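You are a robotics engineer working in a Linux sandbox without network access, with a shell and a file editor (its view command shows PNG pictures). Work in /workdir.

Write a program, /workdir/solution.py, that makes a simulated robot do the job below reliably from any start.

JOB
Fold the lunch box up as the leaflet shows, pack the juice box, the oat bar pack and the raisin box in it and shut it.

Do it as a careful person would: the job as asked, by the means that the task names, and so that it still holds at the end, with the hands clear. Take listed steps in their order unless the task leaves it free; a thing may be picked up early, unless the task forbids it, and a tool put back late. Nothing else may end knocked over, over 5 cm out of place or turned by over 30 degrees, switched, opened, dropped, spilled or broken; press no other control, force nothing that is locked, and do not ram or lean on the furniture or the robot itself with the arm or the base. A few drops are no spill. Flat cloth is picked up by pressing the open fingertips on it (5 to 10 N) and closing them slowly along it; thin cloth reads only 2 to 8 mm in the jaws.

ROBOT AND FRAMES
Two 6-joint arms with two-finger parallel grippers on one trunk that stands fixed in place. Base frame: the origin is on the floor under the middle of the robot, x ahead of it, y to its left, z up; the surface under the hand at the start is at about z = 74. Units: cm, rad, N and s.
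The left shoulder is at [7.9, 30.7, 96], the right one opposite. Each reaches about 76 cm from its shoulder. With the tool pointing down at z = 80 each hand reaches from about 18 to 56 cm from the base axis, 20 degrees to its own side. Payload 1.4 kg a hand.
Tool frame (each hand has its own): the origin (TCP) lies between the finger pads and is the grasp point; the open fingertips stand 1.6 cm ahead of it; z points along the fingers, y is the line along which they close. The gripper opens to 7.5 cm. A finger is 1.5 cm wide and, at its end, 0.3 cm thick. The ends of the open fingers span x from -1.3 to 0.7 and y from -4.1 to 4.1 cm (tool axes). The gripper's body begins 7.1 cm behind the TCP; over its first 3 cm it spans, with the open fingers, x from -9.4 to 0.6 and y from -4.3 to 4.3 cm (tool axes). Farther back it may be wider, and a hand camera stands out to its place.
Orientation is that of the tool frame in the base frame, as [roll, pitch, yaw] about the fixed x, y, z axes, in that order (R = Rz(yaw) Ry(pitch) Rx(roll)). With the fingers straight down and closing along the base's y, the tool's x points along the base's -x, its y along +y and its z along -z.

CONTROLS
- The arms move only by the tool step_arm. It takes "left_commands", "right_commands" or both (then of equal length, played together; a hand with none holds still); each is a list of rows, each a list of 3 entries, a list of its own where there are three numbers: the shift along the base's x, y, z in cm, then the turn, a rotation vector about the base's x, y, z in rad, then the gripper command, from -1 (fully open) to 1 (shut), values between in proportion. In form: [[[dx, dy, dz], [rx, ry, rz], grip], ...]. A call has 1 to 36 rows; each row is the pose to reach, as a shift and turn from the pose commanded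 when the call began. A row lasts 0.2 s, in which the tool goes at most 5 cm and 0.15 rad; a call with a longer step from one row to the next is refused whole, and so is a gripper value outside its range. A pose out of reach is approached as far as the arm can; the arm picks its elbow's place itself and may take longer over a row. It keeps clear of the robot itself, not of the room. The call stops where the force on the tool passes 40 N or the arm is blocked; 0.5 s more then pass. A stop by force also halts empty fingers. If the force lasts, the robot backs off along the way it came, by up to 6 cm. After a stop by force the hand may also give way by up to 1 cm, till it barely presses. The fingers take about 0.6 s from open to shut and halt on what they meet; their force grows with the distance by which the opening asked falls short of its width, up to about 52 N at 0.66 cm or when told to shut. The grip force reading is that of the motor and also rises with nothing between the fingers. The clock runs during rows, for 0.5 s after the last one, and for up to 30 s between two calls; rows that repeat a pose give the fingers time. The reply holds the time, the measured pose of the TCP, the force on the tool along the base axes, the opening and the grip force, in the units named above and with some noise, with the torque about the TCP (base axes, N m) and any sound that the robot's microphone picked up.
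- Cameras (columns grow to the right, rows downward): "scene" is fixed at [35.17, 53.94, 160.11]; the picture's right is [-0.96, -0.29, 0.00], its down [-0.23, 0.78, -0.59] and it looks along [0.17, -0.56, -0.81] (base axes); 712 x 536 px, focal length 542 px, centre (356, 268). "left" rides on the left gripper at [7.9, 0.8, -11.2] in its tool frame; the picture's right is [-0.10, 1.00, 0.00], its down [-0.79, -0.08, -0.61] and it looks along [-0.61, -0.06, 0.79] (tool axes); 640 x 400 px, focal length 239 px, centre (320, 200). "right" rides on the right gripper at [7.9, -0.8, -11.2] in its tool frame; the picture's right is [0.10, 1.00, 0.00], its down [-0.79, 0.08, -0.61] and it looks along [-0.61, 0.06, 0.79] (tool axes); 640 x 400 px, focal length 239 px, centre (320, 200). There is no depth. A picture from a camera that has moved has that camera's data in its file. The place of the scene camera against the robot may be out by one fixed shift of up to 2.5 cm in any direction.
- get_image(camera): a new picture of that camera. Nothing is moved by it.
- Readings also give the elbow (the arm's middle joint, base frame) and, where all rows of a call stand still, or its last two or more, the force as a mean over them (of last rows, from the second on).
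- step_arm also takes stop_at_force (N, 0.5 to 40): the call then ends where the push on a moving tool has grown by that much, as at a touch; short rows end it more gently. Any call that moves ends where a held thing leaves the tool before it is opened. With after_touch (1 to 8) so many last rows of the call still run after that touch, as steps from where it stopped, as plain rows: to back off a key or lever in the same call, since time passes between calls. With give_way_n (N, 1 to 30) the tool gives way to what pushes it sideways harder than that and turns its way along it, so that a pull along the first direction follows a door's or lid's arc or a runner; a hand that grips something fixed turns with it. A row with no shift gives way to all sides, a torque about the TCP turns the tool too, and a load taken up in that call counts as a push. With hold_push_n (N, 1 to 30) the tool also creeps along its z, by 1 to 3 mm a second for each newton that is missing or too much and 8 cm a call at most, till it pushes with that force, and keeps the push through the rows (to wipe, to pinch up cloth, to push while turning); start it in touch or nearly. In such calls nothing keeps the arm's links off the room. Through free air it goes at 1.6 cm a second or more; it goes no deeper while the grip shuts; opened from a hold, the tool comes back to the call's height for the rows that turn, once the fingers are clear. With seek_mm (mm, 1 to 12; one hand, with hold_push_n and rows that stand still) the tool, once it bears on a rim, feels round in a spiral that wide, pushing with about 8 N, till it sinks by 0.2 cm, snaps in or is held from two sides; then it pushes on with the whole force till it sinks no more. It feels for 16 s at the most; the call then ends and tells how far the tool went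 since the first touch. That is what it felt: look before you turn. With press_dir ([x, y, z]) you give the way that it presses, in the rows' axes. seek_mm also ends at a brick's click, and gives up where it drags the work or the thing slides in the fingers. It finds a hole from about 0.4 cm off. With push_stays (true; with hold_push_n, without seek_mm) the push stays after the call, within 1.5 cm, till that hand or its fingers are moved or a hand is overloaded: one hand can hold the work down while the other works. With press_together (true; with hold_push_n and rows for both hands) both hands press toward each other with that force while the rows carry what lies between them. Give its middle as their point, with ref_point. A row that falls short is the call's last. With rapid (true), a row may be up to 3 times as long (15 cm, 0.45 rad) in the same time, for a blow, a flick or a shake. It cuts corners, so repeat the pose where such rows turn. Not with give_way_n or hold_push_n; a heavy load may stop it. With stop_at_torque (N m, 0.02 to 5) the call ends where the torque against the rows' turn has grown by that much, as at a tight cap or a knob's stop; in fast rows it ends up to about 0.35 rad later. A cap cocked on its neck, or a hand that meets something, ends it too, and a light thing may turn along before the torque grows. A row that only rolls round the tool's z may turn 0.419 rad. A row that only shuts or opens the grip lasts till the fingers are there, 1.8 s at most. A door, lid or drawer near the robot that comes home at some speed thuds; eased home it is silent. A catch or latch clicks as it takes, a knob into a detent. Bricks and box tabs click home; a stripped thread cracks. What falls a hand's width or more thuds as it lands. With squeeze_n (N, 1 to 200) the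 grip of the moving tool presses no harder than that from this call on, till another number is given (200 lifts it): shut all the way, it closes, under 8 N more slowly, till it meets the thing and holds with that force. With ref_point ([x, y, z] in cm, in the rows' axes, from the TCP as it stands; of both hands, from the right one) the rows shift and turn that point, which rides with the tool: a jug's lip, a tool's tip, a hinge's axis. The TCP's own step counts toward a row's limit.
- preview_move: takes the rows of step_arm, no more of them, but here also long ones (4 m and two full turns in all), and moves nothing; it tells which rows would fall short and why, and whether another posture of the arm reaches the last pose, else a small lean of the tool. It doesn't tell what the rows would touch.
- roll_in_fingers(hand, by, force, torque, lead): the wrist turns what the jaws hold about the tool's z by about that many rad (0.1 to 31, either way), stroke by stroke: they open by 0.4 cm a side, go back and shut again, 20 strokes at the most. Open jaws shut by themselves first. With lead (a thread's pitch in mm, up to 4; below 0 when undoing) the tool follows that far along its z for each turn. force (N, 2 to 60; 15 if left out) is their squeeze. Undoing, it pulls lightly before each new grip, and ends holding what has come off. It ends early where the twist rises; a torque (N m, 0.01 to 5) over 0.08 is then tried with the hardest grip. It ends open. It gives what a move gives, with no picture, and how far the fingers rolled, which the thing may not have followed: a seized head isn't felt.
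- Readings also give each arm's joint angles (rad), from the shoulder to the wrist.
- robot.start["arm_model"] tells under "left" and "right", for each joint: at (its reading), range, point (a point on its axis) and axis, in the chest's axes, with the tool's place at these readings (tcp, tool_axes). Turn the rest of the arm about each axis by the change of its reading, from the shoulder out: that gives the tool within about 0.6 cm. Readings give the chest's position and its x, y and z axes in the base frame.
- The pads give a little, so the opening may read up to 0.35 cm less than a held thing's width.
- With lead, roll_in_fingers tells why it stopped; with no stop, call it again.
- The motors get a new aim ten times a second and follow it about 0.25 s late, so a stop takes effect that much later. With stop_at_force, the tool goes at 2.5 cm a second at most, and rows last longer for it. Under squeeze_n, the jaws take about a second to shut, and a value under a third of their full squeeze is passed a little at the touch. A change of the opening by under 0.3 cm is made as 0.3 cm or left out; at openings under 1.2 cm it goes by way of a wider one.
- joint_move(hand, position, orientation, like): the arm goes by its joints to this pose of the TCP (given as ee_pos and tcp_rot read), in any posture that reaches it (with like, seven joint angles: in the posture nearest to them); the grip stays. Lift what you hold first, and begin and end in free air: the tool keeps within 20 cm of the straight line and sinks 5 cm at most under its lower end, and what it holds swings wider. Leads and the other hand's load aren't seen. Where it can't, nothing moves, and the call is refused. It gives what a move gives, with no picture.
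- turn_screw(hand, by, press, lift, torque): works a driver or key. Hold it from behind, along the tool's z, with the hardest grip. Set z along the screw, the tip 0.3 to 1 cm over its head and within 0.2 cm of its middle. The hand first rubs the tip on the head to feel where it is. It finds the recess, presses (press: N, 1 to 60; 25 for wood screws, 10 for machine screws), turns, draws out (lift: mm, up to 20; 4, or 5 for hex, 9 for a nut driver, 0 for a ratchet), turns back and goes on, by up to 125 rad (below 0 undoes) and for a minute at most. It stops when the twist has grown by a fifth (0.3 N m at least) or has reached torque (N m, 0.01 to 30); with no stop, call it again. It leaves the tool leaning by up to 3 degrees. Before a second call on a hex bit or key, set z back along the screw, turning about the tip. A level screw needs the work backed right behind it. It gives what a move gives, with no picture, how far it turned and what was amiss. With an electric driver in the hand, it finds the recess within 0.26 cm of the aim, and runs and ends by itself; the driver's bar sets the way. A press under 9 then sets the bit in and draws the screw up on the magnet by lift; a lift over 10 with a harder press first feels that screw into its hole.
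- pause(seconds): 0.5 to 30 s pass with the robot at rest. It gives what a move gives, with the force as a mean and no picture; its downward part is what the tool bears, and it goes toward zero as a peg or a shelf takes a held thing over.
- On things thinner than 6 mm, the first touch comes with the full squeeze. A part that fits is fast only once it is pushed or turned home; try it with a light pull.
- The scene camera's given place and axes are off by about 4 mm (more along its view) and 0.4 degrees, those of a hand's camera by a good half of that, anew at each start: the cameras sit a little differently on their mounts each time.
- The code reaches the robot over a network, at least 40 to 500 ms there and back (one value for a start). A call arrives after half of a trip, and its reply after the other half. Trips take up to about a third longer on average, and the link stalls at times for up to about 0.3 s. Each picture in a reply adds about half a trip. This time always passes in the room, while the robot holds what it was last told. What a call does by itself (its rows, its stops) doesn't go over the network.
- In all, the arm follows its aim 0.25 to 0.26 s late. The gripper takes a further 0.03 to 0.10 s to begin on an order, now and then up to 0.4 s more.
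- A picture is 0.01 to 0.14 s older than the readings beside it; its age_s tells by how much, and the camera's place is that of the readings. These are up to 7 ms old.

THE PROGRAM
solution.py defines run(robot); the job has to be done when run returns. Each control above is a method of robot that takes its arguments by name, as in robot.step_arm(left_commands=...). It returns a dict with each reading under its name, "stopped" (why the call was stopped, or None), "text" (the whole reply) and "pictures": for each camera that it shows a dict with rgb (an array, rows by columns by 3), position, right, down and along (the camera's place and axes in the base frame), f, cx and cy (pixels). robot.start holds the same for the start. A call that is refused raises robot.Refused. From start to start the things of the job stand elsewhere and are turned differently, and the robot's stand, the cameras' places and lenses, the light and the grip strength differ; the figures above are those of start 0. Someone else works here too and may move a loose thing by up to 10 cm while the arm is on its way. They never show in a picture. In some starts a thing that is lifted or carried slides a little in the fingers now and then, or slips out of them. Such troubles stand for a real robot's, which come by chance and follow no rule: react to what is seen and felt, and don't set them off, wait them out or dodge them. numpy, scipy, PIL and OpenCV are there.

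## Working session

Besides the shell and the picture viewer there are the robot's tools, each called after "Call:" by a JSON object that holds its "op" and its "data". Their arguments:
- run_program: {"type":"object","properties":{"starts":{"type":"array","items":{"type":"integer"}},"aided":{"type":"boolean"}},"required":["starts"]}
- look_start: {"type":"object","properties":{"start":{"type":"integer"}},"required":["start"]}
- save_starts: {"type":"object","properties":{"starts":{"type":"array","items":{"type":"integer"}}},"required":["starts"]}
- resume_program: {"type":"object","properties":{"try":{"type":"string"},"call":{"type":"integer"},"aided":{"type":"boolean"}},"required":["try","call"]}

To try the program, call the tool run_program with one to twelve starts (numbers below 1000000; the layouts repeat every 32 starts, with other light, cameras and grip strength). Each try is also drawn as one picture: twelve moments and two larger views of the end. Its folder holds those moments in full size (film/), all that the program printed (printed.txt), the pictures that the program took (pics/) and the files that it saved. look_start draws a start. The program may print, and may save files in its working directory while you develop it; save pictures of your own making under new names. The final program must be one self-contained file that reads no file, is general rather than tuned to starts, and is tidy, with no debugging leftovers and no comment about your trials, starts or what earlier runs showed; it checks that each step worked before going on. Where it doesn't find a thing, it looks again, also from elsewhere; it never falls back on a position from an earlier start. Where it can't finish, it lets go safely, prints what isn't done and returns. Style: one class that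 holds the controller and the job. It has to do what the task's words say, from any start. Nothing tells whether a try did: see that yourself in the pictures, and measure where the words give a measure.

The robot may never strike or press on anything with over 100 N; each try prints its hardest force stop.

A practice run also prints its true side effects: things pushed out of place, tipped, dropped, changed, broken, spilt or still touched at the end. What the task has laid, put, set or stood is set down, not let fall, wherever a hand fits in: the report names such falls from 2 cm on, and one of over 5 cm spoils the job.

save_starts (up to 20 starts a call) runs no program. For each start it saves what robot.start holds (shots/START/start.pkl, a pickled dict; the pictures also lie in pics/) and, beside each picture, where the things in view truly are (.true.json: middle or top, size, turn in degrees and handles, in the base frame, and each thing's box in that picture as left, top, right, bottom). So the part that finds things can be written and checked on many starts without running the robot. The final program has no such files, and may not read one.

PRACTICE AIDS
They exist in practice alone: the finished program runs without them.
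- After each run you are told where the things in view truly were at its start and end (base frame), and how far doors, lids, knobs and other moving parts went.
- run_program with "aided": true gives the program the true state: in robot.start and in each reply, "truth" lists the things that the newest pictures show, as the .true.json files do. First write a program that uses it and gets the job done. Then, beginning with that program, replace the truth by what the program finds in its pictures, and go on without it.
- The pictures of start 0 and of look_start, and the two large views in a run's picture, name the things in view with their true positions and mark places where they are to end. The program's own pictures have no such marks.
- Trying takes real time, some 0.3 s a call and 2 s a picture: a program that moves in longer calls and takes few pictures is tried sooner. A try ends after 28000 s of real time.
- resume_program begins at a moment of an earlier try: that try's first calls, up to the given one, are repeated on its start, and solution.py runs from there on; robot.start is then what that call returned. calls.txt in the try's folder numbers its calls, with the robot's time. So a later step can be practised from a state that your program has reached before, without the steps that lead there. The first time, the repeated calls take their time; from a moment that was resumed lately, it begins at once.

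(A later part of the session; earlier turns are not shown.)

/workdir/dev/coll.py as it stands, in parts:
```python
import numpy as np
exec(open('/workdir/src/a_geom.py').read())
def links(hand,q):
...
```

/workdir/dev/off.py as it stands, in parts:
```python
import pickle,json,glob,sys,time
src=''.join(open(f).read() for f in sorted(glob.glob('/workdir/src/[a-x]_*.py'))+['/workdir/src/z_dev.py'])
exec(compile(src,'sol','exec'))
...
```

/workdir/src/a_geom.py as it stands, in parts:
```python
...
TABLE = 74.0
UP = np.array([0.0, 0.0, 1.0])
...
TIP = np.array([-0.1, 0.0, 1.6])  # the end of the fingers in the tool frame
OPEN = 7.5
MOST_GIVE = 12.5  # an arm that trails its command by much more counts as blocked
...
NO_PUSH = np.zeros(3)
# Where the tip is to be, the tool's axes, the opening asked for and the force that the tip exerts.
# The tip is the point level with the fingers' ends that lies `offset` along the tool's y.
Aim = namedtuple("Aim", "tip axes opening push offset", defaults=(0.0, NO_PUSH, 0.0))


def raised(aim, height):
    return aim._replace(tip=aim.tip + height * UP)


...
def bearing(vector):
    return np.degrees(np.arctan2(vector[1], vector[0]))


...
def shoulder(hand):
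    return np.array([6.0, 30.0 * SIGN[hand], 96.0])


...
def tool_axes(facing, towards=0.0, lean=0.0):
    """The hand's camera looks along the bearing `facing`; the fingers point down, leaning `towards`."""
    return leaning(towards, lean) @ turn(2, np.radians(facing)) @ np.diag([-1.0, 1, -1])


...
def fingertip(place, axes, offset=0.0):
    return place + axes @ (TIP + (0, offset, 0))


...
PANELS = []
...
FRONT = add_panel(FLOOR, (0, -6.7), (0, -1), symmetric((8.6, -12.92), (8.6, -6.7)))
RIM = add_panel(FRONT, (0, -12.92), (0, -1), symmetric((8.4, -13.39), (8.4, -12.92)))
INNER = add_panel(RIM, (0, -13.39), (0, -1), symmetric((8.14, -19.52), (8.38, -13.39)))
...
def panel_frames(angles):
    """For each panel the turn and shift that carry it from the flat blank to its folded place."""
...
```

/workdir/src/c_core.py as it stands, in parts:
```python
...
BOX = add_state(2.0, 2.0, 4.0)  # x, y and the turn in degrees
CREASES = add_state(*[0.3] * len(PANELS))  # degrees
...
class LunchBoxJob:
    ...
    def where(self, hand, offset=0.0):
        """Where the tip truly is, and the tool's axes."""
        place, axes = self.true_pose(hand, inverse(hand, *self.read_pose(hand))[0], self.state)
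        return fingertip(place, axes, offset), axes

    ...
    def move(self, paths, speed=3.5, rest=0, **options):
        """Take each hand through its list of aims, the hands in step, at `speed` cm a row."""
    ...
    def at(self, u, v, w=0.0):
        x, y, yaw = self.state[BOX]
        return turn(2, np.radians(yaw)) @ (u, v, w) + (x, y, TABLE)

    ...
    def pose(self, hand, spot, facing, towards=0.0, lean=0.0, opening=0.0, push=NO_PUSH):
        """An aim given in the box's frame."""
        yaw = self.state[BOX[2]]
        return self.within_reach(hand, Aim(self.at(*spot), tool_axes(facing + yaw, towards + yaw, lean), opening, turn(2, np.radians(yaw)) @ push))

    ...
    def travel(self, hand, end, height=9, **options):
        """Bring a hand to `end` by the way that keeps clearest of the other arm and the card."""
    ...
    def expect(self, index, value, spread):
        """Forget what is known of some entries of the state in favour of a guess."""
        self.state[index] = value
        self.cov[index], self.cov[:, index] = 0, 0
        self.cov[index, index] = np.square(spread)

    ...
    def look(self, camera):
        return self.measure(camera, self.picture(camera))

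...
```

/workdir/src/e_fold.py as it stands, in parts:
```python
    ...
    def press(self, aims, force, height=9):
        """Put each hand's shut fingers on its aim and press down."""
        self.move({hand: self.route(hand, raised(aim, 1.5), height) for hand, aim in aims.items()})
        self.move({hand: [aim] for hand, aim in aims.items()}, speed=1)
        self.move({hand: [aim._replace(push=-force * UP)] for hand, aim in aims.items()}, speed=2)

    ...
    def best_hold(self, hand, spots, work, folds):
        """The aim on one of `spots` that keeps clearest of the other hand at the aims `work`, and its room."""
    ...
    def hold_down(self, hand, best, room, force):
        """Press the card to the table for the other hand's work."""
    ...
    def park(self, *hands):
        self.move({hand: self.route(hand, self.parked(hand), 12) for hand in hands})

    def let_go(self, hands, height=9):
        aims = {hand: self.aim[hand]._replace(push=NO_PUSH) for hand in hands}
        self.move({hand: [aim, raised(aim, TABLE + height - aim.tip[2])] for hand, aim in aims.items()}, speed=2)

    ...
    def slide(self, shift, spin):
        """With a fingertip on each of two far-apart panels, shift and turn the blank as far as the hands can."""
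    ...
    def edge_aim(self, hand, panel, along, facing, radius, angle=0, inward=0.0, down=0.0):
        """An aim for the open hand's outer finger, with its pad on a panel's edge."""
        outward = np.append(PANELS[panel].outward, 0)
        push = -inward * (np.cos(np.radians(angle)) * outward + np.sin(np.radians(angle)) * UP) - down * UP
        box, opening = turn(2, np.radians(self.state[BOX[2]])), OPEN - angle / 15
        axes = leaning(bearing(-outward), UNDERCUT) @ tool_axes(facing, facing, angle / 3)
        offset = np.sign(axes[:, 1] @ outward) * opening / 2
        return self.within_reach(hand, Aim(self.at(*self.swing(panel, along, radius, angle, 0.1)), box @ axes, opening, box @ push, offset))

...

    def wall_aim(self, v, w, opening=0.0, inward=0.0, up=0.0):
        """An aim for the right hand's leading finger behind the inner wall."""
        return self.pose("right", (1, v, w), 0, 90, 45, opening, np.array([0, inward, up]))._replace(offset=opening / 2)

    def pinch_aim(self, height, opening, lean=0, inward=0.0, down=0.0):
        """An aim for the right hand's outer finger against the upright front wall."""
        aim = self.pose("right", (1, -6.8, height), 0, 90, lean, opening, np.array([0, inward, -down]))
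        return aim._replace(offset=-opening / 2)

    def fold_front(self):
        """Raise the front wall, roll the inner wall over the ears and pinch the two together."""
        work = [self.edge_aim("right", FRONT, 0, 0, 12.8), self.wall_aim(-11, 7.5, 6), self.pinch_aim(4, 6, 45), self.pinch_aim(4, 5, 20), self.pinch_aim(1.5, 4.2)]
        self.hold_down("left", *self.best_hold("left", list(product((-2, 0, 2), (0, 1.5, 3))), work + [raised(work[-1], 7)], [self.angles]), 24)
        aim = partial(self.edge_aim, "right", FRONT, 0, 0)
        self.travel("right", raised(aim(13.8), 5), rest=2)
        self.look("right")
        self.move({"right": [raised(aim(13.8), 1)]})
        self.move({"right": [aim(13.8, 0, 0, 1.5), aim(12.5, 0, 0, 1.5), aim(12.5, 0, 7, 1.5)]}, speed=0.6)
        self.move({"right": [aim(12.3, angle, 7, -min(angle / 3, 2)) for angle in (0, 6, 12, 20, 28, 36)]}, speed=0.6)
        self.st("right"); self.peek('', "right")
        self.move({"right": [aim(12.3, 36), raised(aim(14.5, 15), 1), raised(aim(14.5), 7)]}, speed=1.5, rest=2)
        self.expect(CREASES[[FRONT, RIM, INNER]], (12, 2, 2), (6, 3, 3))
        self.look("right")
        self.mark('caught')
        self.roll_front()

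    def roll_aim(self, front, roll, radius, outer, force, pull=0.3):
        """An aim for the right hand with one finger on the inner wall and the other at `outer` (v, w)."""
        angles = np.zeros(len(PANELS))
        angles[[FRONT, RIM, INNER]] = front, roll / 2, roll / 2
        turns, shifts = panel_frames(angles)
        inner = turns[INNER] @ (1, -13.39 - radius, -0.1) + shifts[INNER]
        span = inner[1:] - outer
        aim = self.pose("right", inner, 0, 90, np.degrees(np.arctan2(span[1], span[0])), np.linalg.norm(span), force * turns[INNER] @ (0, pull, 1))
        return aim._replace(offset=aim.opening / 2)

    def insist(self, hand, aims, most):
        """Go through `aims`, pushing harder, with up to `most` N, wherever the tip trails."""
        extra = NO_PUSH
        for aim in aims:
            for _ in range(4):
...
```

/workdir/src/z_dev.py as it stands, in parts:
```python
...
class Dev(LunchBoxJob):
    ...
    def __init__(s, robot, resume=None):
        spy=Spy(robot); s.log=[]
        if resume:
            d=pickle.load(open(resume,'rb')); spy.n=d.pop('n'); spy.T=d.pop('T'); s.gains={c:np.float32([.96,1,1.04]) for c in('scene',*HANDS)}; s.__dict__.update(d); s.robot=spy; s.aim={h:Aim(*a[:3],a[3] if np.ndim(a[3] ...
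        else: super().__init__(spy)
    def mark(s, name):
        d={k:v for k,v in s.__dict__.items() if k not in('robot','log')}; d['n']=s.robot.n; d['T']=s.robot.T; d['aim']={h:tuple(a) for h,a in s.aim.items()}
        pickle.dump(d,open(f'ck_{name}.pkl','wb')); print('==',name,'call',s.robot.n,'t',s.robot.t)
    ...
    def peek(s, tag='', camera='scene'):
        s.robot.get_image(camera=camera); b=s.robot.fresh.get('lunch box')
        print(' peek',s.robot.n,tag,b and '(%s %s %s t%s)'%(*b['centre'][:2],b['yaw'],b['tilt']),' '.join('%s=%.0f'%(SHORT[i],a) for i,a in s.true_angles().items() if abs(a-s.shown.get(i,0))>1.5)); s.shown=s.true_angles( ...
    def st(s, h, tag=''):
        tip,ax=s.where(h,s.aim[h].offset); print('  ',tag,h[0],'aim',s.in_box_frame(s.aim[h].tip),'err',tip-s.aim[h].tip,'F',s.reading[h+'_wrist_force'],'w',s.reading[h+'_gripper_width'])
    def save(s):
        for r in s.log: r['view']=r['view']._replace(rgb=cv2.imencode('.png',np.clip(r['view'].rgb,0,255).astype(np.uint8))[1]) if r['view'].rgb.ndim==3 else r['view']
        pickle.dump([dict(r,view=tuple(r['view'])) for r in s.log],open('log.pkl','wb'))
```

Call:
{"op": "resume_program", "data": {"try": "039_start22", "call": 195, "aided": true}}

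```text
start 22: the program crashed; ended at 547 s after 27 calls; force stops 0; side effects: lunch box front is still touched; lunch box inner is still touched; picture: runs/049_start22/film.png
truly, at the start (base frame, cm): lunch box middle [38.9, 14.1, 74.1], turned 13.0 degrees; juice box middle [52.2, -18.5, 75.5], turned -35.0 degrees; lunch box inside top [38.9, 14.2, 74.2], turned 13.0 degrees; oat bar pack middle [36.4, -24.3, 74.9], turned -127.0 degrees; raisin box middle [22.9, -16.9, 75.0], turned 37.0 degrees; lunch box left side middle [27.5, 11.4, 74.1], turned to -0.0 degrees (shut 90.0, open 0.0); lunch box left front ear middle [29.6, 2.3, 74.1], turned to -0.0 degrees (shut 90.0, open 0.0); lunch box left back ear middle [25.4, 20.6, 74.1], turned to 0.0 degrees (shut 90.0, open 0.0); lunch box front wall middle [41.1, 4.5, 74.1], turned to -0.0 degrees (shut 90.0, open 0.0); lunch box back wall middle [36.7, 23.6, 74.1], turned to -0.0 degrees (shut 90.0, open 0.0); lunch box wall top middle [41.9, 1.2, 74.1], turned to -0.0 degrees (shut 90.0, open 0.0); lunch box inner wall middle [42.6, -2.0, 74.1], turned to -0.0 degrees (shut 90.0, open 0.0); lunch box right side middle [50.3, 16.7, 74.1], turned to -0.0 degrees (shut 90.0, open 0.0); lunch box left lid wing middle [24.2, 30.8, 74.1], turned to 0.0 degrees (shut 90.0, open 0.0); lunch box lid middle [34.6, 32.8, 74.1], turned to 0.0 degrees (shut 90.0, open 0.0); lunch box right front ear middle [52.4, 7.5, 74.1], turned to -0.0 degrees (shut 90.0, open 0.0)
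truly, at the end (base frame, cm): lunch box middle [41.3, 16.7, 75.2], turned -2.0 degrees; juice box middle [52.2, -18.5, 75.5], turned -35.0 degrees; lunch box inside top [41.3, 16.8, 75.3], turned -2.0 degrees; oat bar pack middle [36.4, -24.3, 74.9], turned -127.0 degrees; lunch box front wall middle [41.1, 9.7, 77.4], turned to 90.4 degrees (shut 90.0, open 0.0); lunch box inner wall middle [41.1, 10.0, 77.8], turned to 124.7 degrees (shut 90.0, open 0.0); lunch box wall top middle [41.1, 9.5, 80.7], turned to 54.9 degrees (shut 90.0, open 0.0); lunch box left front ear middle [35.3, 10.1, 77.6], turned to 90.0 degrees (shut 90.0, open 0.0); lunch box left side middle [32.6, 16.6, 78.5], turned to 88.1 degrees (shut 90.0, open 0.0); lunch box right side middle [50.0, 16.0, 78.2], turned to 88.0 degrees (shut 90.0, open 0.0); lunch box right back ear middle [47.4, 23.3, 79.2], turned to 75.0 degrees (shut 90.0, open 0.0); lunch box left back ear middle [35.8, 23.1, 79.3], turned to 86.8 degrees (shut 90.0, open 0.0); lunch box back wall middle [41.6, 26.5, 76.4], turned to -2.9 degrees (shut 90.0, open 0.0); leaflet middle [72.2, 16.8, 87.3], turned -100.0 degrees; lunch box right lid wing middle [52.5, 35.9, 76.8], turned to 0.3 degrees (shut 90.0, open 0.0); lunch box lid middle [42.0, 35.9, 76.9], turned to -1.9 degrees (shut 90.0, open 0.0)
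truly, parts that move: lunch box left side turns from 90 (shut) to 0 (open) degrees: -0 at the start, -0 to 88.1 on the way, 88.1 at the end; lunch box left front ear turns from 90 (shut) to 0 (open) degrees: -0 at the start, -0 to 90 on the way, 90 at the end; lunch box left back ear turns from 90 (shut) to 0 (open) degrees: 0 at the start, 0 to 86.8 on the way, 86.8 at the end; lunch box front wall turns from 90 (shut) to 0 (open) degrees: -0 at the start, -0 to 92 on the way, 90.4 at the end; lunch box back wall turns from 90 (shut) to 0 (open) degrees: -0 at the start, -2.9 to 0.2 on the way, -2.9 at the end; lunch box wall top turns from 90 (shut) to 0 (open) degrees: -0 at the start, -0 to 54.9 on the way, 54.9 at the end; lunch box inner wall turns from 90 (shut) to 0 (open) degrees: -0 at the start, -0 to 126.6 on the way, 124.7 at the end; lunch box right side turns from 90 (shut) to 0 (open) degrees: -0 at the start, -0 to 88 on the way, 88 at the end
    r aim [ 1.  -6.   7.8] err [-0.   0.6  0.9] F [-3.5, -1.8, 1.3] w 5.98
 peek 198 up (40.6 17.8 -1.0 t0) S-=83 S+=78 Eb-=86 Ef+=87 Eb+=86 F=76 R=16 I=49
   push [ 0.   0.4 -0.9]
    r aim [ 1.  -3.4  8.6] err [0.  0.1 0. ] F [-3.3, -2.5, 1.5] w 7.25
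 peek 200  (40.6 17.8 -1.0 t0) Ef+=95 F=90 R=14 I=44
   push [-0.   0.2 -2. ]
    r aim [ 1.  -2.6  7.3] err [ 0.  -0.2  0.3] F [-4.1, -3.2, 3.3] w 7.25
 peek 202  (40.6 17.8 -1.0 t0) Ef+=99 R=17 I=55
   push [-0.1  1.3 -5.5]
    r aim [ 1.  -2.4  6.1] err [ 0.  -0.3  0.5] F [0.7, -3.5, 7.4] w 6.48
 peek 207  (40.6 17.8 -1.0 t0) S+=81 Ef+=100 I=71
   push [-0.3  1.4 -9.9]
    r aim [ 1.  -2.6  5. ] err [ 0.  -0.1  1.1] F [0.5, -4.0, 11.7] w 5.69
 peek 212  (40.6 17.8 -1.0 t0) S+=83 I=79
   push [-0.3  1.  -9.9]
    r aim [ 1.  -3.1  4. ] err [0.  0.4 1.8] F [-6.0, -7.3, 14.1] w 4.61
 peek 214  (40.6 17.8 -1.0 t0) I=83
   push [ -0.3   0.3 -10. ]
    r aim [ 1.  -3.8  3.1] err [0.1 0.4 2.5] F [-1.9, -4.4, 16.9] w 3.76
 peek 216  (40.6 17.8 -1.0 t0) Ef+=97 R=6 I=98
   ! 217 {'stopped': 'stopped in row 1 (right hand): the held thing left the tool; the commanded pose is now the measured one', 'stopped in row 1 (right hand)': 'the held thing left the tool; the commanded pos
   push [0. 0. 0.]
    r aim [ 0.7 -5.4  0.5] err [0. 0. 0.] F [1.5, 2.5, -0.1] w 2.32
 peek 218  (40.8 17.9 -1.0 t0) S-=88 S+=88 Ef-=90 Ef+=90 R=37 I=127
    r aim [ 1.  -6.5  1.5] err [-0.4 -0.4 -0.9] F [-0.5, -0.1, -1.5] w 1.24
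 peek 220 pinch (40.6 16.9 -2.0 t0) R=48
== pinched call 220 t 542.3
   ! 222 {'left ': 'row 5 (row 5: the arm would meet the other arm; short by 1.1 cm and 0.157 rad)'}
Traceback (most recent call last):
  File "solution.py", line 1081, in run
    j.move({'left':[raised(a,4)._replace(tip=j.at(-7,-2,10)),raised(a,2)]},rest=2); j.peek('over','left')
    ~~~~~~^^^^^^^^^^^^^^^^^^^^^^^^^^^^^^^^^^^^^^^^^^^^^^^^^^^^^^^^^^^^^^^^^^^^^^^^
  File "solution.py", line 522, in move
    rows = rows[self.send(rows[:36], options) :]
                ~~~~~~~~~^^^^^^^^^^^^^^^^^^^^
  File "solution.py", line 553, in send
    raise Failed(trouble)
<run_path>.Failed: left hand out of reach, approached as far as the arm can
```

```bash
cd /workdir
cat > dev/f4.py <<'E'
def run(robot):
    j=Dev(robot,'/workdir/runs/039_start22/ck_caught.pkl'); j.use_truth=True; j.edge=19
    def A(F,R,I,r,f):
        ang=np.zeros(len(PANELS)); ang[[FRONT,RIM,INNER]]=F,R,I
        T,S=panel_frames(ang); p=T[INNER]@(1,-13.39-r,-.25)+S[INNER]
        d=np.radians(max(0,F+R+I-110))
        return j.pose('right',p,0,90,45,0,f*np.array([0,np.cos(d),-np.sin(d)]))
    try:
        j.move({'right':[j.wall_aim(-21,5),j.wall_aim(-20,1.2),j.wall_aim(-17,1.2,0,1)]},speed=2)
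        j.move({'right':[A(3,12,40,1.8,3)]},speed=.6); j.st('right'); j.peek('','right')
        j.insist('right',[A(3,R,55,1.6,6) for R in (18,35,55,75,95)],11)
        j.move({'right':[j.aim['right']._replace(push=NO_PUSH),j.wall_aim(-16,2),j.wall_aim(-17,9)]},speed=1.5,rest=2)
        j.expect(CREASES[[FRONT,RIM,INNER]],(3,45,28),5); j.look('right')
        j.mark('rim')
    finally: j.save()
E
./mk f4
```

```text
(no output)
```

Call:
{"op": "resume_program", "data": {"try": "039_start22", "call": 195, "aided": true}}

```text
start 22: the program ran to its end; ended at 541 s after 25 calls; force stops 0; side effects: lunch box is still touched; picture: runs/050_start22/film.png
truly, at the start (base frame, cm): lunch box middle [38.9, 14.1, 74.1], turned 13.0 degrees; juice box middle [52.2, -18.5, 75.5], turned -35.0 degrees; lunch box inside top [38.9, 14.2, 74.2], turned 13.0 degrees; oat bar pack middle [36.4, -24.3, 74.9], turned -127.0 degrees; raisin box middle [22.9, -16.9, 75.0], turned 37.0 degrees; lunch box left side middle [27.5, 11.4, 74.1], turned to -0.0 degrees (shut 90.0, open 0.0); lunch box left front ear middle [29.6, 2.3, 74.1], turned to -0.0 degrees (shut 90.0, open 0.0); lunch box left back ear middle [25.4, 20.6, 74.1], turned to 0.0 degrees (shut 90.0, open 0.0); lunch box front wall middle [41.1, 4.5, 74.1], turned to -0.0 degrees (shut 90.0, open 0.0); lunch box back wall middle [36.7, 23.6, 74.1], turned to -0.0 degrees (shut 90.0, open 0.0); lunch box wall top middle [41.9, 1.2, 74.1], turned to -0.0 degrees (shut 90.0, open 0.0); lunch box inner wall middle [42.6, -2.0, 74.1], turned to -0.0 degrees (shut 90.0, open 0.0); lunch box right side middle [50.3, 16.7, 74.1], turned to -0.0 degrees (shut 90.0, open 0.0); lunch box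 left lid wing middle [24.2, 30.8, 74.1], turned to 0.0 degrees (shut 90.0, open 0.0); lunch box lid middle [34.6, 32.8, 74.1], turned to 0.0 degrees (shut 90.0, open 0.0); lunch box right front ear middle [52.4, 7.5, 74.1], turned to -0.0 degrees (shut 90.0, open 0.0)
truly, at the end (base frame, cm): lunch box middle [40.6, 17.9, 74.1], turned -1.0 degrees; juice box middle [52.2, -18.5, 75.5], turned -35.0 degrees; lunch box inside top [40.6, 18.0, 74.2], turned -1.0 degrees; oat bar pack middle [36.4, -24.3, 74.9], turned -127.0 degrees; lunch box inner wall middle [40.3, 3.6, 79.6], turned to 26.8 degrees (shut 90.0, open 0.0); lunch box right back ear middle [47.2, 24.4, 77.7], turned to 86.2 degrees (shut 90.0, open 0.0); lunch box back wall middle [40.9, 27.7, 74.1], turned to 0.1 degrees (shut 90.0, open 0.0); lunch box right side middle [49.9, 17.7, 77.1], turned to 78.1 degrees (shut 90.0, open 0.0); lunch box left back ear middle [34.8, 24.7, 77.5], turned to 86.3 degrees (shut 90.0, open 0.0); lunch box wall top middle [40.4, 5.4, 76.9], turned to 6.7 degrees (shut 90.0, open 0.0); lunch box right front ear middle [46.8, 11.1, 77.7], turned to 86.7 degrees (shut 90.0, open 0.0); lunch box left side middle [31.7, 18.1, 77.2], turned to 83.3 degrees (shut 90.0, open 0.0); lunch box left front ear middle [34.4, 11.4, 77.5], turned to 86.9 degrees (shut 90.0, open 0.0); lunch box front wall middle [40.4, 8.4, 75.4], turned to 25.3 degrees (shut 90.0, open 0.0); lunch box lid middle [41.1, 37.2, 74.1], turned to -0.1 degrees (shut 90.0, open 0.0); lunch box right lid wing middle [51.7, 37.3, 74.1], turned to 0.0 degrees (shut 90.0, open 0.0)
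truly, parts that move: lunch box left side turns from 90 (shut) to 0 (open) degrees: -0 at the start, -0 to 83.3 on the way, 83.3 at the end; lunch box left front ear turns from 90 (shut) to 0 (open) degrees: -0 at the start, -0 to 87 on the way, 86.9 at the end; lunch box left back ear turns from 90 (shut) to 0 (open) degrees: 0 at the start, 0 to 86.4 on the way, 86.3 at the end; lunch box front wall turns from 90 (shut) to 0 (open) degrees: -0 at the start, -0.1 to 59.4 on the way, 25.3 at the end; lunch box back wall turns from 90 (shut) to 0 (open) degrees: -0 at the start, -0 to 0.2 on the way, 0.1 at the end; lunch box wall top turns from 90 (shut) to 0 (open) degrees: -0 at the start, -0 to 12.2 on the way, 6.7 at the end; lunch box inner wall turns from 90 (shut) to 0 (open) degrees: -0 at the start, -0 to 41.1 on the way, 26.8 at the end; lunch box right side turns from 90 (shut) to 0 (open) degrees: -0 at the start, -0 to 78.1 on the way, 78.1 at the end
    r aim [  1.  -14.6   1.9] err [-0.1  0.5  0.3] F [-4.1, -3.1, 1.7] w 0.0
 peek 198  (40.6 17.8 -1.0 t0) S-=83 S+=78 Ef-=87 Eb-=86 Ef+=87 Eb+=86 F=9 R=12 I=39
   push [ 0.4  2.8 -1.5]
    r aim [  1.  -14.    2.1] err [-0.1  0.6 -0.1] F [-1.8, -1.5, 0.5] w 0.0
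 peek 203  (40.6 17.8 -1.0 t0) F=17 R=10 I=35
   push [ 0.5  2.1 -1.3]
    r aim [  1.  -13.4   2.3] err [-0.   0.2 -0.4] F [4.5, 0.1, -2.4] w 0.0
 peek 205  (40.6 17.8 -1.0 t0) 
   push [ 0.5  2.2 -0.6]
    r aim [  1.  -12.8   2.4] err [-0.  -0.2 -0.4] F [-2.0, -3.6, 0.0] w 0.0
 peek 208  (40.6 17.8 -1.0 t0) F=19 I=34
   push [0.8 5.6 1.1]
    r aim [  1.  -12.1   2.2] err [-0.1 -0.7 -0.2] F [-0.6, -8.1, 1.9] w 0.0
 peek 213  (40.6 17.9 -1.0 t0) 
   push [ 1.   5.5 -2.5]
    r aim [  1.  -11.5   1.8] err [0.2 1.7 0.5] F [2.9, 0.9, -1.2] w 0.0
 peek 218  (40.6 17.9 -1.0 t0) F=45 R=6 I=26
 look 220 r 148/174 box [40.4 17.8 -1.3] (40.6 17.9 -1.0 t0) F=26 R=7
== rim call 220 t 540.7
```

```bash
cd /workdir && cat > dev/f4.py <<'E'
def run(robot):
    j=Dev(robot,'/workdir/runs/039_start22/ck_caught.pkl'); j.use_truth=True; j.edge=19
    def A(F,R,I,r,f,pull=0):
        ang=np.zeros(len(PANELS)); ang[[FRONT,RIM,INNER]]=F,R,I
        T,S=panel_frames(ang); p=T[INNER]@(1,-13.39-r,-.25)+S[INNER]
        return j.pose('right',p,0,90,45,0,f*T[INNER]@(0,-pull,1))
    try:
        j.move({'right':[j.wall_aim(-23,8)]})
        j.let_go(['left'],9)
        tip=j.at(0,-8.3,.2); o=bearing(tip-shoulder('left'))
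        a=Aim(tip,tool_axes(-90,-90,26))
        j.press({'left':a},14); j.st('left'); j.peek('pin','right')
        j.move({'right':[j.wall_aim(-21,1.4),j.wall_aim(-17.5,1.4,0,1)]},speed=2)
        j.move({'right':[A(0,12,40,2.8,2)]},speed=.6); j.st('right'); j.peek('','right')
        j.insist('right',[A(0,R,52,2.8+R/100,3.5,.3) for R in (20,40,60,80)],7)
        j.move({'right':[j.aim['right']._replace(push=NO_PUSH),j.wall_aim(-16,2),j.wall_aim(-17,9)]},speed=1.5,rest=2)
        j.expect(CREASES[[FRONT,RIM,INNER]],(3,45,28),5); j.look('right')
        j.mark('rim')
    finally: j.save()
E
./mk f4
```

```text
(no output)
```

Call:
{"op": "resume_program", "data": {"try": "039_start22", "call": 195, "aided": true}}

```text
start 22: the program ran to its end; ended at 548 s after 26 calls; force stops 0; side effects: lunch box front is still touched; picture: runs/051_start22/film.png
truly, at the start (base frame, cm): lunch box middle [38.9, 14.1, 74.1], turned 13.0 degrees; juice box middle [52.2, -18.5, 75.5], turned -35.0 degrees; lunch box inside top [38.9, 14.2, 74.2], turned 13.0 degrees; oat bar pack middle [36.4, -24.3, 74.9], turned -127.0 degrees; raisin box middle [22.9, -16.9, 75.0], turned 37.0 degrees; lunch box left side middle [27.5, 11.4, 74.1], turned to -0.0 degrees (shut 90.0, open 0.0); lunch box left front ear middle [29.6, 2.3, 74.1], turned to -0.0 degrees (shut 90.0, open 0.0); lunch box left back ear middle [25.4, 20.6, 74.1], turned to 0.0 degrees (shut 90.0, open 0.0); lunch box front wall middle [41.1, 4.5, 74.1], turned to -0.0 degrees (shut 90.0, open 0.0); lunch box back wall middle [36.7, 23.6, 74.1], turned to -0.0 degrees (shut 90.0, open 0.0); lunch box wall top middle [41.9, 1.2, 74.1], turned to -0.0 degrees (shut 90.0, open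 0.0); lunch box inner wall middle [42.6, -2.0, 74.1], turned to -0.0 degrees (shut 90.0, open 0.0); lunch box right side middle [50.3, 16.7, 74.1], turned to -0.0 degrees (shut 90.0, open 0.0); lunch box left lid wing middle [24.2, 30.8, 74.1], turned to 0.0 degrees (shut 90.0, open 0.0); lunch box lid middle [34.6, 32.8, 74.1], turned to 0.0 degrees (shut 90.0, open 0.0); lunch box right front ear middle [52.4, 7.5, 74.1], turned to -0.0 degrees (shut 90.0, open 0.0)
truly, at the end (base frame, cm): lunch box middle [40.7, 17.8, 74.1], turned -1.0 degrees; juice box middle [52.2, -18.5, 75.5], turned -35.0 degrees; lunch box inside top [40.7, 17.9, 74.2], turned -1.0 degrees; raisin box middle [22.9, -16.9, 75.0], turned 37.0 degrees; lunch box front wall middle [40.4, 7.9, 74.1], turned to 0.2 degrees (shut 90.0, open 0.0); lunch box wall top middle [40.4, 4.6, 74.1], turned to 7.8 degrees (shut 90.0, open 0.0); lunch box left front ear middle [34.5, 11.3, 77.5], turned to 86.9 degrees (shut 90.0, open 0.0); lunch box right front ear middle [46.9, 11.0, 77.7], turned to 86.7 degrees (shut 90.0, open 0.0); lunch box inner wall middle [40.3, 3.2, 77.0], turned to 58.5 degrees (shut 90.0, open 0.0); lunch box left side middle [31.7, 18.0, 77.2], turned to 83.2 degrees (shut 90.0, open 0.0); lunch box right side middle [49.9, 17.5, 77.2], turned to 78.1 degrees (shut 90.0, open 0.0); lunch box left back ear middle [34.8, 24.6, 77.5], turned to 86.3 degrees (shut 90.0, open 0.0); lunch box right back ear middle [47.2, 24.3, 77.8], turned to 86.2 degrees (shut 90.0, open 0.0); lunch box back wall middle [40.9, 27.6, 74.1], turned to -0.4 degrees (shut 90.0, open 0.0); lunch box lid middle [41.1, 37.0, 74.1], turned to 0.1 degrees (shut 90.0, open 0.0); lunch box left lid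 wing middle [30.5, 37.6, 74.1], turned to 0.1 degrees (shut 90.0, open 0.0)
truly, parts that move: lunch box left side turns from 90 (shut) to 0 (open) degrees: -0 at the start, -0 to 83.3 on the way, 83.2 at the end; lunch box left front ear turns from 90 (shut) to 0 (open) degrees: -0 at the start, -0 to 87 on the way, 86.9 at the end; lunch box left back ear turns from 90 (shut) to 0 (open) degrees: 0 at the start, 0 to 86.4 on the way, 86.3 at the end; lunch box front wall turns from 90 (shut) to 0 (open) degrees: -0 at the start, -0 to 0.2 on the way, 0.2 at the end; lunch box back wall turns from 90 (shut) to 0 (open) degrees: -0 at the start, -0.4 to 0.1 on the way, -0.4 at the end; lunch box wall top turns from 90 (shut) to 0 (open) degrees: -0 at the start, -0 to 19.8 on the way, 7.8 at the end; lunch box inner wall turns from 90 (shut) to 0 (open) degrees: -0 at the start, -0 to 104.9 on the way, 58.5 at the end; lunch box right side turns from 90 (shut) to 0 (open) degrees: -0 at the start, -0 to 78.1 on the way, 78.1 at the end
    l aim [-0.  -8.3  0.2] err [-0.2  0.2 -0. ] F [0.0, -1.6, 16.2] w 0.0
 peek 201 pin (40.7 17.7 -1.0 t0) S-=83 S+=78 Ef-=87 Eb-=86 Ef+=87 Eb+=86 R=5 I=26
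    r aim [  1.  -15.3   2.2] err [0.  0.3 0.5] F [-0.9, -2.3, 0.6] w 0.0
 peek 204  (40.7 17.7 -1.0 t0) R=15 I=48
   push [0.3 1.1 0.7]
    r aim [  1.  -14.5   3. ] err [-0.   0.4  0.3] F [-0.7, -1.7, -0.3] w 0.0
 peek 209  (40.7 17.7 -1.0 t0) R=18 I=62
   push [ 0.5  1.7 -0.4]
    r aim [  1.  -13.4   3.6] err [-0.  -0.2 -0.2] F [-0.8, -2.1, 0.0] w 0.0
 peek 212  (40.7 17.7 -1.0 t0) I=69
   push [ 0.5  2.  -1.4]
    r aim [  1.  -12.1   3.7] err [ 0.1 -0.1 -0.4] F [-4.7, -4.2, 1.9] w 0.0
 peek 214  (40.7 17.8 -1.0 t0) I=92
   push [ 0.2  4.2 -1.1]
    r aim [  1.  -10.8   3.4] err [ 0.  -0.6 -0.2] F [-1.2, -6.6, 0.9] w 0.0
 peek 219  (40.7 17.8 -1.0 t0) R=17 I=105
 look 221 r 140/171 box [40.4 17.7 -1.3] (40.7 17.8 -1.0 t0) F=-0 R=8 I=58
== rim call 221 t 547.1
```

```bash
cd /workdir && python3 - <<'E'
import re
s=open('/workdir/src/a_geom.py').read()
s=s.replace('''# The tip is the point level with the fingers' ends that lies `offset` along the tool's y.
Aim = namedtuple("Aim", "tip axes opening push offset", defaults=(0.0, NO_PUSH, 0.0))
''','''# The tip is the point of the hand that lies at `offset` (tool frame) from the middle of the fingers' ends.
Aim = namedtuple("Aim", "tip axes opening push offset", defaults=(0.0, NO_PUSH, np.zeros(3)))
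ACROSS = np.array([0.0, 1.0, 0.0])  # the line along which the fingers close
''').replace("axes @ (TIP + (0, offset, 0))","axes @ (TIP + offset)")
open('/workdir/src/a_geom.py','w').write(s)
s=open('/workdir/src/e_fold.py').read()
s=s.replace("offset = np.sign(axes[:, 1] @ outward) * opening / 2","offset = np.sign(axes[:, 1] @ outward) * opening / 2 * ACROSS")
i=s.index('    def wall_aim(')
s=s[:i]+'''    def wall_aim(self, v, w, opening=0.0, inward=0.0, up=0.0):
        """An aim for the right hand's leading finger behind the inner wall."""
        return self.pose("right", (-6, v, w), 0, 90, 45, opening, np.array([0, inward, up]))._replace(offset=opening / 2 * ACROSS)

    def roll_aim(self, front, roll, outer, force):
        """An aim for the right hand with one finger on the inner wall and the other at `outer` (v, w)."""
        angles = np.zeros(len(PANELS))
        angles[[FRONT, RIM, INNER]] = front, roll / 4, 3 * roll / 4
        turns, shifts = panel_frames(angles)
        inner = turns[INNER] @ (-6, -17.6, -0.1) + shifts[INNER]
        span = inner[1:] - outer
        aim = self.pose("right", inner, 0, 90, np.degrees(np.arctan2(span[1], span[0])), np.linalg.norm(span), force * turns[INNER][:, 2])
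        return aim._replace(offset=aim.opening / 2 * ACROSS)

    def insist(self, hand, aims, most):
        """Go through `aims`, pushing harder, with up to `most` N, wherever the tip trails."""
        extra = NO_PUSH
        for aim in aims:
            for _ in range(4):
                push = aim.push + extra
                push = push * min(1, most / np.linalg.norm(push))
                self.move({hand: [aim._replace(push=push)]}, speed=0.8)
                miss = aim.tip - self.where(hand, aim.offset)[0]
                extra = push - aim.push + 1.2 * miss
                if np.linalg.norm(miss) < 0.5 or np.linalg.norm(aim.push + extra) > most + 1:
                    break
            print('   push', self.aim[hand].push); self.st(hand); self.peek('', hand)

    def fold_front(self):
        """Raise the front wall, roll the inner wall over the ears and press its tabs home."""
        work = [self.edge_aim("right", FRONT, 0, 0, 12.8), self.wall_aim(-11, 7.5, 6), self.roll_aim(85, 85, (-8.5, 3.5), 1), self.roll_aim(90, 160, (-7, 2.2), 1)]
        work += [raised(work[-1], 7), self.seat_aim(0)]
        self.hold_down("left", *self.best_hold("left", list(product((-2, 0, 2), (1.5, 3))), work, [self.angles]), 24)
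        aim = partial(self.edge_aim, "right", FRONT, 0, 0)
        self.travel("right", raised(aim(13.8), 5), rest=2)
        self.look("right")
        self.move({"right": [raised(aim(13.8), 1)]})
        self.move({"right": [aim(13.8, 0, 0, 1.5), aim(12.5, 0, 0, 1.5), aim(12.5, 0, 6, 1.5)]}, speed=0.6)
        self.move({"right": [aim(12.3, angle, 6, -min(angle / 3, 2)) for angle in (0, 6, 12, 20, 28, 36)]}, speed=0.6)
        self.st("right"); self.peek('', "right")
        self.move({"right": [aim(12.3, 36), raised(aim(14.5, 15), 1), raised(aim(14.5), 7)]}, speed=1.5, rest=2)
        self.expect(CREASES[[FRONT, RIM, INNER]], (3, 5, 22), (5, 2, 12))
        self.look("right")
        self.mark('caught')
        self.roll_front()

    def seat_aim(self, tilt, height=1.0, force=0.0):
        aim = self.pose("right", (-6, -6.5, height), 0, 180, tilt, 0.7, -force * UP)
        palm = np.array([-8, 0, -8.0])
        return aim._replace(tip=aim.tip + aim.axes @ palm, offset=palm)

    def roll_front(self):
        turns, shifts = panel_frames(self.angles)
        _, v, w = turns[INNER] @ (0, -19.52, 0) + shifts[INNER]
        outside, under = self.wall_aim(v - 1.5, max(0.1, w - 1.6)), self.wall_aim(v + 0.8, max(0.1, w - 1.6), 0, 0.7)
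        self.move({"right": [raised(outside, 4), outside, under]}, speed=2)
        self.move({"right": [self.wall_aim(*args) for args in ((-15.5, 4.5, 0, 0.8, 1.2), (-13, 6.3, 3, 1.2, 1.2), (-10.5, 7.4, 6, 1.5, 0.7), (-6.5, 7.8, 6, 1.5, 0))]}, speed=0.8)
        self.st("right"); self.peek('up', "right")
        steps = ((78, 70, (-9.3, 4), 1), (82, 85, (-8.7, 3.5), 2), (85, 100, (-8.2, 3.3), 2), (87, 115, (-8, 3.2), 2), (88, 130, (-7.6, 2.8), 2), (89, 145, (-7.3, 2.5), 2), (90, 160, (-7, 2.2), 1))
        self.insist("right", [self.roll_aim(*args) for args in steps], 10)
        self.move({"right": [self.seat_aim(0)]}, speed=1, rest=2)
        self.st("right"); self.peek('pinch', "right")
        self.mark('pinched')

'''
open('/workdir/src/e_fold.py','w').write(s)
s=open('/workdir/src/z_dev.py').read()
s=s.replace("s.aim={h:Aim(*a[:3],a[3] if np.ndim(a[3]) else -a[3]*UP,*a[4:]) for h,a in s.aim.items()}","s.aim={h:Aim(*a[:4],*([a[4] if np.ndim(a[4]) else a[4]*ACROSS] if len(a)>4 else [])) for h,a in s.aim.items()}")
open('/workdir/src/z_dev.py','w').write(s)
E
cat > dev/f4.py <<'E'
def run(robot):
    j=Dev(robot,'/workdir/runs/039_start22/ck_ears.pkl'); j.use_truth=True; j.edge=19
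    try:
        j.slide(np.array([39,5,TABLE])-j.at(0,0),-j.state[BOX[2]]); j.park('right'); j.move({'left':[j.pose('left',(0,0,18),0,0,10,OPEN)]},rest=3); j.look('left')
        j.mark('slid')
        j.fold_front()
        for t in (8,14,20,26):
            j.move({'right':[j.seat_aim(t)]},speed=1,rest=1); j.st('right'); j.peek(t,'right')
        for F in (8,14,20,26):
            j.move({'right':[j.seat_aim(22,1,F)]},speed=1,rest=1); j.st('right'); j.peek(F,'right')
        j.peek('','left'); j.peek()
        j.move({'right':[j.seat_aim(22)._replace(opening=2),j.seat_aim(22,9)._replace(opening=2)]},speed=1.5,rest=1); j.peek('','right')
    finally: j.save()
E
./mk f4
```

```text
(no output)
```

Call:
{"op": "resume_program", "data": {"try": "039_start22", "call": 184, "aided": true}}

```text
start 22: the program ran to its end; ended at 577 s after 63 calls; force stops 0; side effects: lunch box is still touched; lunch box inner is still touched; picture: runs/052_start22/film.png
truly, at the start (base frame, cm): lunch box middle [38.9, 14.1, 74.1], turned 13.0 degrees; juice box middle [52.2, -18.5, 75.5], turned -35.0 degrees; lunch box inside top [38.9, 14.2, 74.2], turned 13.0 degrees; oat bar pack middle [36.4, -24.3, 74.9], turned -127.0 degrees; raisin box middle [22.9, -16.9, 75.0], turned 37.0 degrees; lunch box left side middle [27.5, 11.4, 74.1], turned to -0.0 degrees (shut 90.0, open 0.0); lunch box left front ear middle [29.6, 2.3, 74.1], turned to -0.0 degrees (shut 90.0, open 0.0); lunch box left back ear middle [25.4, 20.6, 74.1], turned to 0.0 degrees (shut 90.0, open 0.0); lunch box front wall middle [41.1, 4.5, 74.1], turned to -0.0 degrees (shut 90.0, open 0.0); lunch box back wall middle [36.7, 23.6, 74.1], turned to -0.0 degrees (shut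 90.0, open 0.0); lunch box wall top middle [41.9, 1.2, 74.1], turned to -0.0 degrees (shut 90.0, open 0.0); lunch box inner wall middle [42.6, -2.0, 74.1], turned to -0.0 degrees (shut 90.0, open 0.0); lunch box right side middle [50.3, 16.7, 74.1], turned to -0.0 degrees (shut 90.0, open 0.0); lunch box left lid wing middle [24.2, 30.8, 74.1], turned to 0.0 degrees (shut 90.0, open 0.0); lunch box lid middle [34.6, 32.8, 74.1], turned to 0.0 degrees (shut 90.0, open 0.0); lunch box right front ear middle [52.4, 7.5, 74.1], turned to -0.0 degrees (shut 90.0, open 0.0)
truly, at the end (base frame, cm): lunch box middle [39.3, 7.2, 74.1], turned 0.0 degrees; juice box middle [52.2, -18.5, 75.5], turned -35.0 degrees; lunch box inside top [39.3, 7.3, 74.2], turned 0.0 degrees; oat bar pack middle [36.4, -24.3, 74.9], turned -127.0 degrees; raisin box middle [22.9, -16.9, 75.0], turned 37.0 degrees; lunch box inner wall middle [39.3, 9.5, 77.6], turned to -7.0 degrees (shut 90.0, open 0.0); lunch box back wall middle [39.4, 17.0, 74.1], turned to 0.3 degrees (shut 90.0, open 0.0); lunch box wall top middle [39.3, 6.7, 75.9], turned to -9.1 degrees (shut 90.0, open 0.0); lunch box front wall middle [39.3, 3.5, 75.0], turned to 164.0 degrees (shut 90.0, open 0.0); lunch box left back ear middle [30.0, 13.9, 78.3], turned to 85.7 degrees (shut 90.0, open 0.0); lunch box left front ear middle [28.5, 3.7, 76.3], turned to 172.0 degrees (shut 90.0, open 0.0); lunch box right back ear middle [48.6, 13.9, 78.3], turned to 85.6 degrees (shut 90.0, open 0.0); lunch box left side middle [28.2, 7.2, 76.0], turned to 36.8 degrees (shut 90.0, open 0.0); lunch box right side middle [50.4, 7.2, 76.0], turned to 36.8 degrees (shut 90.0, open 0.0); lunch box right front ear middle [50.1, 3.6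, 76.3], turned to 172.0 degrees (shut 90.0, open 0.0); lunch box lid middle [39.4, 26.5, 74.1], turned to -0.3 degrees (shut 90.0, open 0.0)
truly, parts that move: lunch box left side turns from 90 (shut) to 0 (open) degrees: -0 at the start, -0 to 83.6 on the way, 36.8 at the end; lunch box left front ear turns from 90 (shut) to 0 (open) degrees: -0 at the start, -0 to 172 on the way, 172 at the end; lunch box left back ear turns from 90 (shut) to 0 (open) degrees: 0 at the start, 0 to 86.5 on the way, 85.7 at the end; lunch box front wall turns from 90 (shut) to 0 (open) degrees: -0 at the start, -0.3 to 166.6 on the way, 164 at the end; lunch box back wall turns from 90 (shut) to 0 (open) degrees: -0 at the start, -1.3 to 0.3 on the way, 0.3 at the end; lunch box wall top turns from 90 (shut) to 0 (open) degrees: -0 at the start, -9.4 to 44.7 on the way, -9.1 at the end; lunch box inner wall turns from 90 (shut) to 0 (open) degrees: -0 at the start, -12.9 to 25 on the way, -7 at the end; lunch box right side turns from 90 (shut) to 0 (open) degrees: -0 at the start, -0 to 79.4 on the way, 36.8 at the end
x [39.3  7.4 -0.1] (39.4 7.4 0.0 t0) F=0 R=15 I=7
== caught call 204 t 533.4
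    r aim [-6.  -6.5  7.8] err [-0.   0.3  0.3] F [1.2, -1.7, 0.1] w 5.96
 peek 207 up (39.4 7.4 0.0 t0) Ef-=88 Ef+=88 F=84 R=26 I=13
   push [ 0.   0.5 -0.8]
    r aim [-6.  -4.4  8.9] err [-0.  -0.2 -0.4] F [-0.2, -1.9, 1.1] w 6.95
 peek 209  (39.4 7.4 0.0 t0) Ef-=96 Ef+=96 F=91
   push [ 0.   0.7 -1.5]
    r aim [-6.  -3.4  7.7] err [-0.  -0.2 -0.1] F [-1.3, -2.0, 2.8] w 6.95
 peek 211  (39.4 7.4 0.0 t0) Ef-=118 Ef+=109 F=94 R=39 I=20
   push [ 0.1  0.4 -1.4]
    r aim [-6.  -2.9  6.5] err [0.  0.2 0.4] F [-3.4, -1.4, 2.7] w 6.16
 peek 213  (39.4 7.4 0.0 t0) S-=77 S+=77 Ef-=133 Ef+=133 F=102 R=42 I=22
   push [-0.1 -1.3 -6.5]
    r aim [-6.  -2.9  5.2] err [0.1 0.2 1.2] F [-1.2, -1.8, 11.3] w 5.58
 peek 218  (39.4 7.4 0.0 t0) S-=78 S+=78 Ef-=141 Ef+=141 F=103 I=25
   push [-0.3 -2.6 -9.7]
    r aim [-6.  -3.3  4.2] err [0.2 0.5 2.2] F [-2.6, -2.0, 16.8] w 4.54
 peek 221  (39.4 7.4 0.0 t0) Ef-=143 Ef+=143
   push [-0.5 -2.8 -9.6]
    r aim [-6.  -4.   3.3] err [0.1 1.2 3. ] F [-0.3, -1.8, 19.1] w 3.47
 peek 223  (39.4 7.4 0.0 t0) 
   push [-0.5 -2.8 -9.6]
    r aim [-6.  -4.9  2.7] err [0.3 1.3 3.4] F [0.2, 0.3, 23.1] w 2.3
 peek 225  (39.4 7.4 0.0 t0) Ef-=147 Ef+=147
    r aim [ 2.  -6.5  9. ] err [0.4 2.5 4. ] F [-2.9, 1.1, 13.0] w 0.65
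 peek 227 pinch (39.4 7.4 0.0 t0) S-=62 S+=62 Ef-=155 Ef+=155 F=125 R=39 I=13
== pinched call 227 t 558.8
    r aim [ 3.  -6.5  7.8] err [0.3 2.4 4.1] F [-1.7, 1.8, 11.7] w 0.67
 peek 229 8 (39.4 7.4 0.0 t0) S-=61 S+=61 Ef-=153 Ef+=153
    r aim [ 3.7 -6.5  6.8] err [0.4 2.4 4.2] F [-0.9, 3.2, 12.4] w 0.67
 peek 231 14 (39.4 7.4 0.0 t0) 
    r aim [ 4.3 -6.5  5.8] err [0.3 2.4 4.2] F [5.4, 6.0, 14.1] w 0.67
 peek 233 20 (39.4 7.4 0.0 t0) 
    r aim [ 4.4 -6.8  5.4] err [0.4 2.3 4.2] F [2.1, 5.2, 11.5] w 0.67
 peek 235 26 (39.4 7.4 0.0 t0) 
    r aim [ 4.3 -6.6  5.7] err [0.3 2.2 3.7] F [2.7, 1.5, 18.6] w 0.68
 peek 237 8 (39.4 7.4 0.0 t0) 
    r aim [ 4.3 -6.6  5.7] err [0.2 2.  3.4] F [7.0, 3.6, 22.3] w 0.68
 peek 239 14 (39.4 7.4 0.0 t0) I=10
    r aim [ 4.3 -6.6  5.7] err [0.2 2.1 2.9] F [6.4, 3.8, 26.1] w 0.68
 peek 241 20 (39.4 7.4 0.0 t0) S-=56 S+=56 Ef-=155 Ef+=155 F=130 R=37 I=8
    r aim [ 4.3 -6.6  5.7] err [-0.2  2.4 -0.8] F [4.0, 5.9, 22.4] w 0.68
 peek 243 26 (39.3 7.2 0.0 t0) S-=30 S+=31 Ef-=172 Ef+=172 F=166 R=-8 I=-12
 peek 244  (39.3 7.2 0.0 t0) 
 peek 245  (39.3 7.2 0.0 t0) 
 peek 247  (39.3 7.2 0.0 t0) S-=37 S+=37 F=164 I=-7
```

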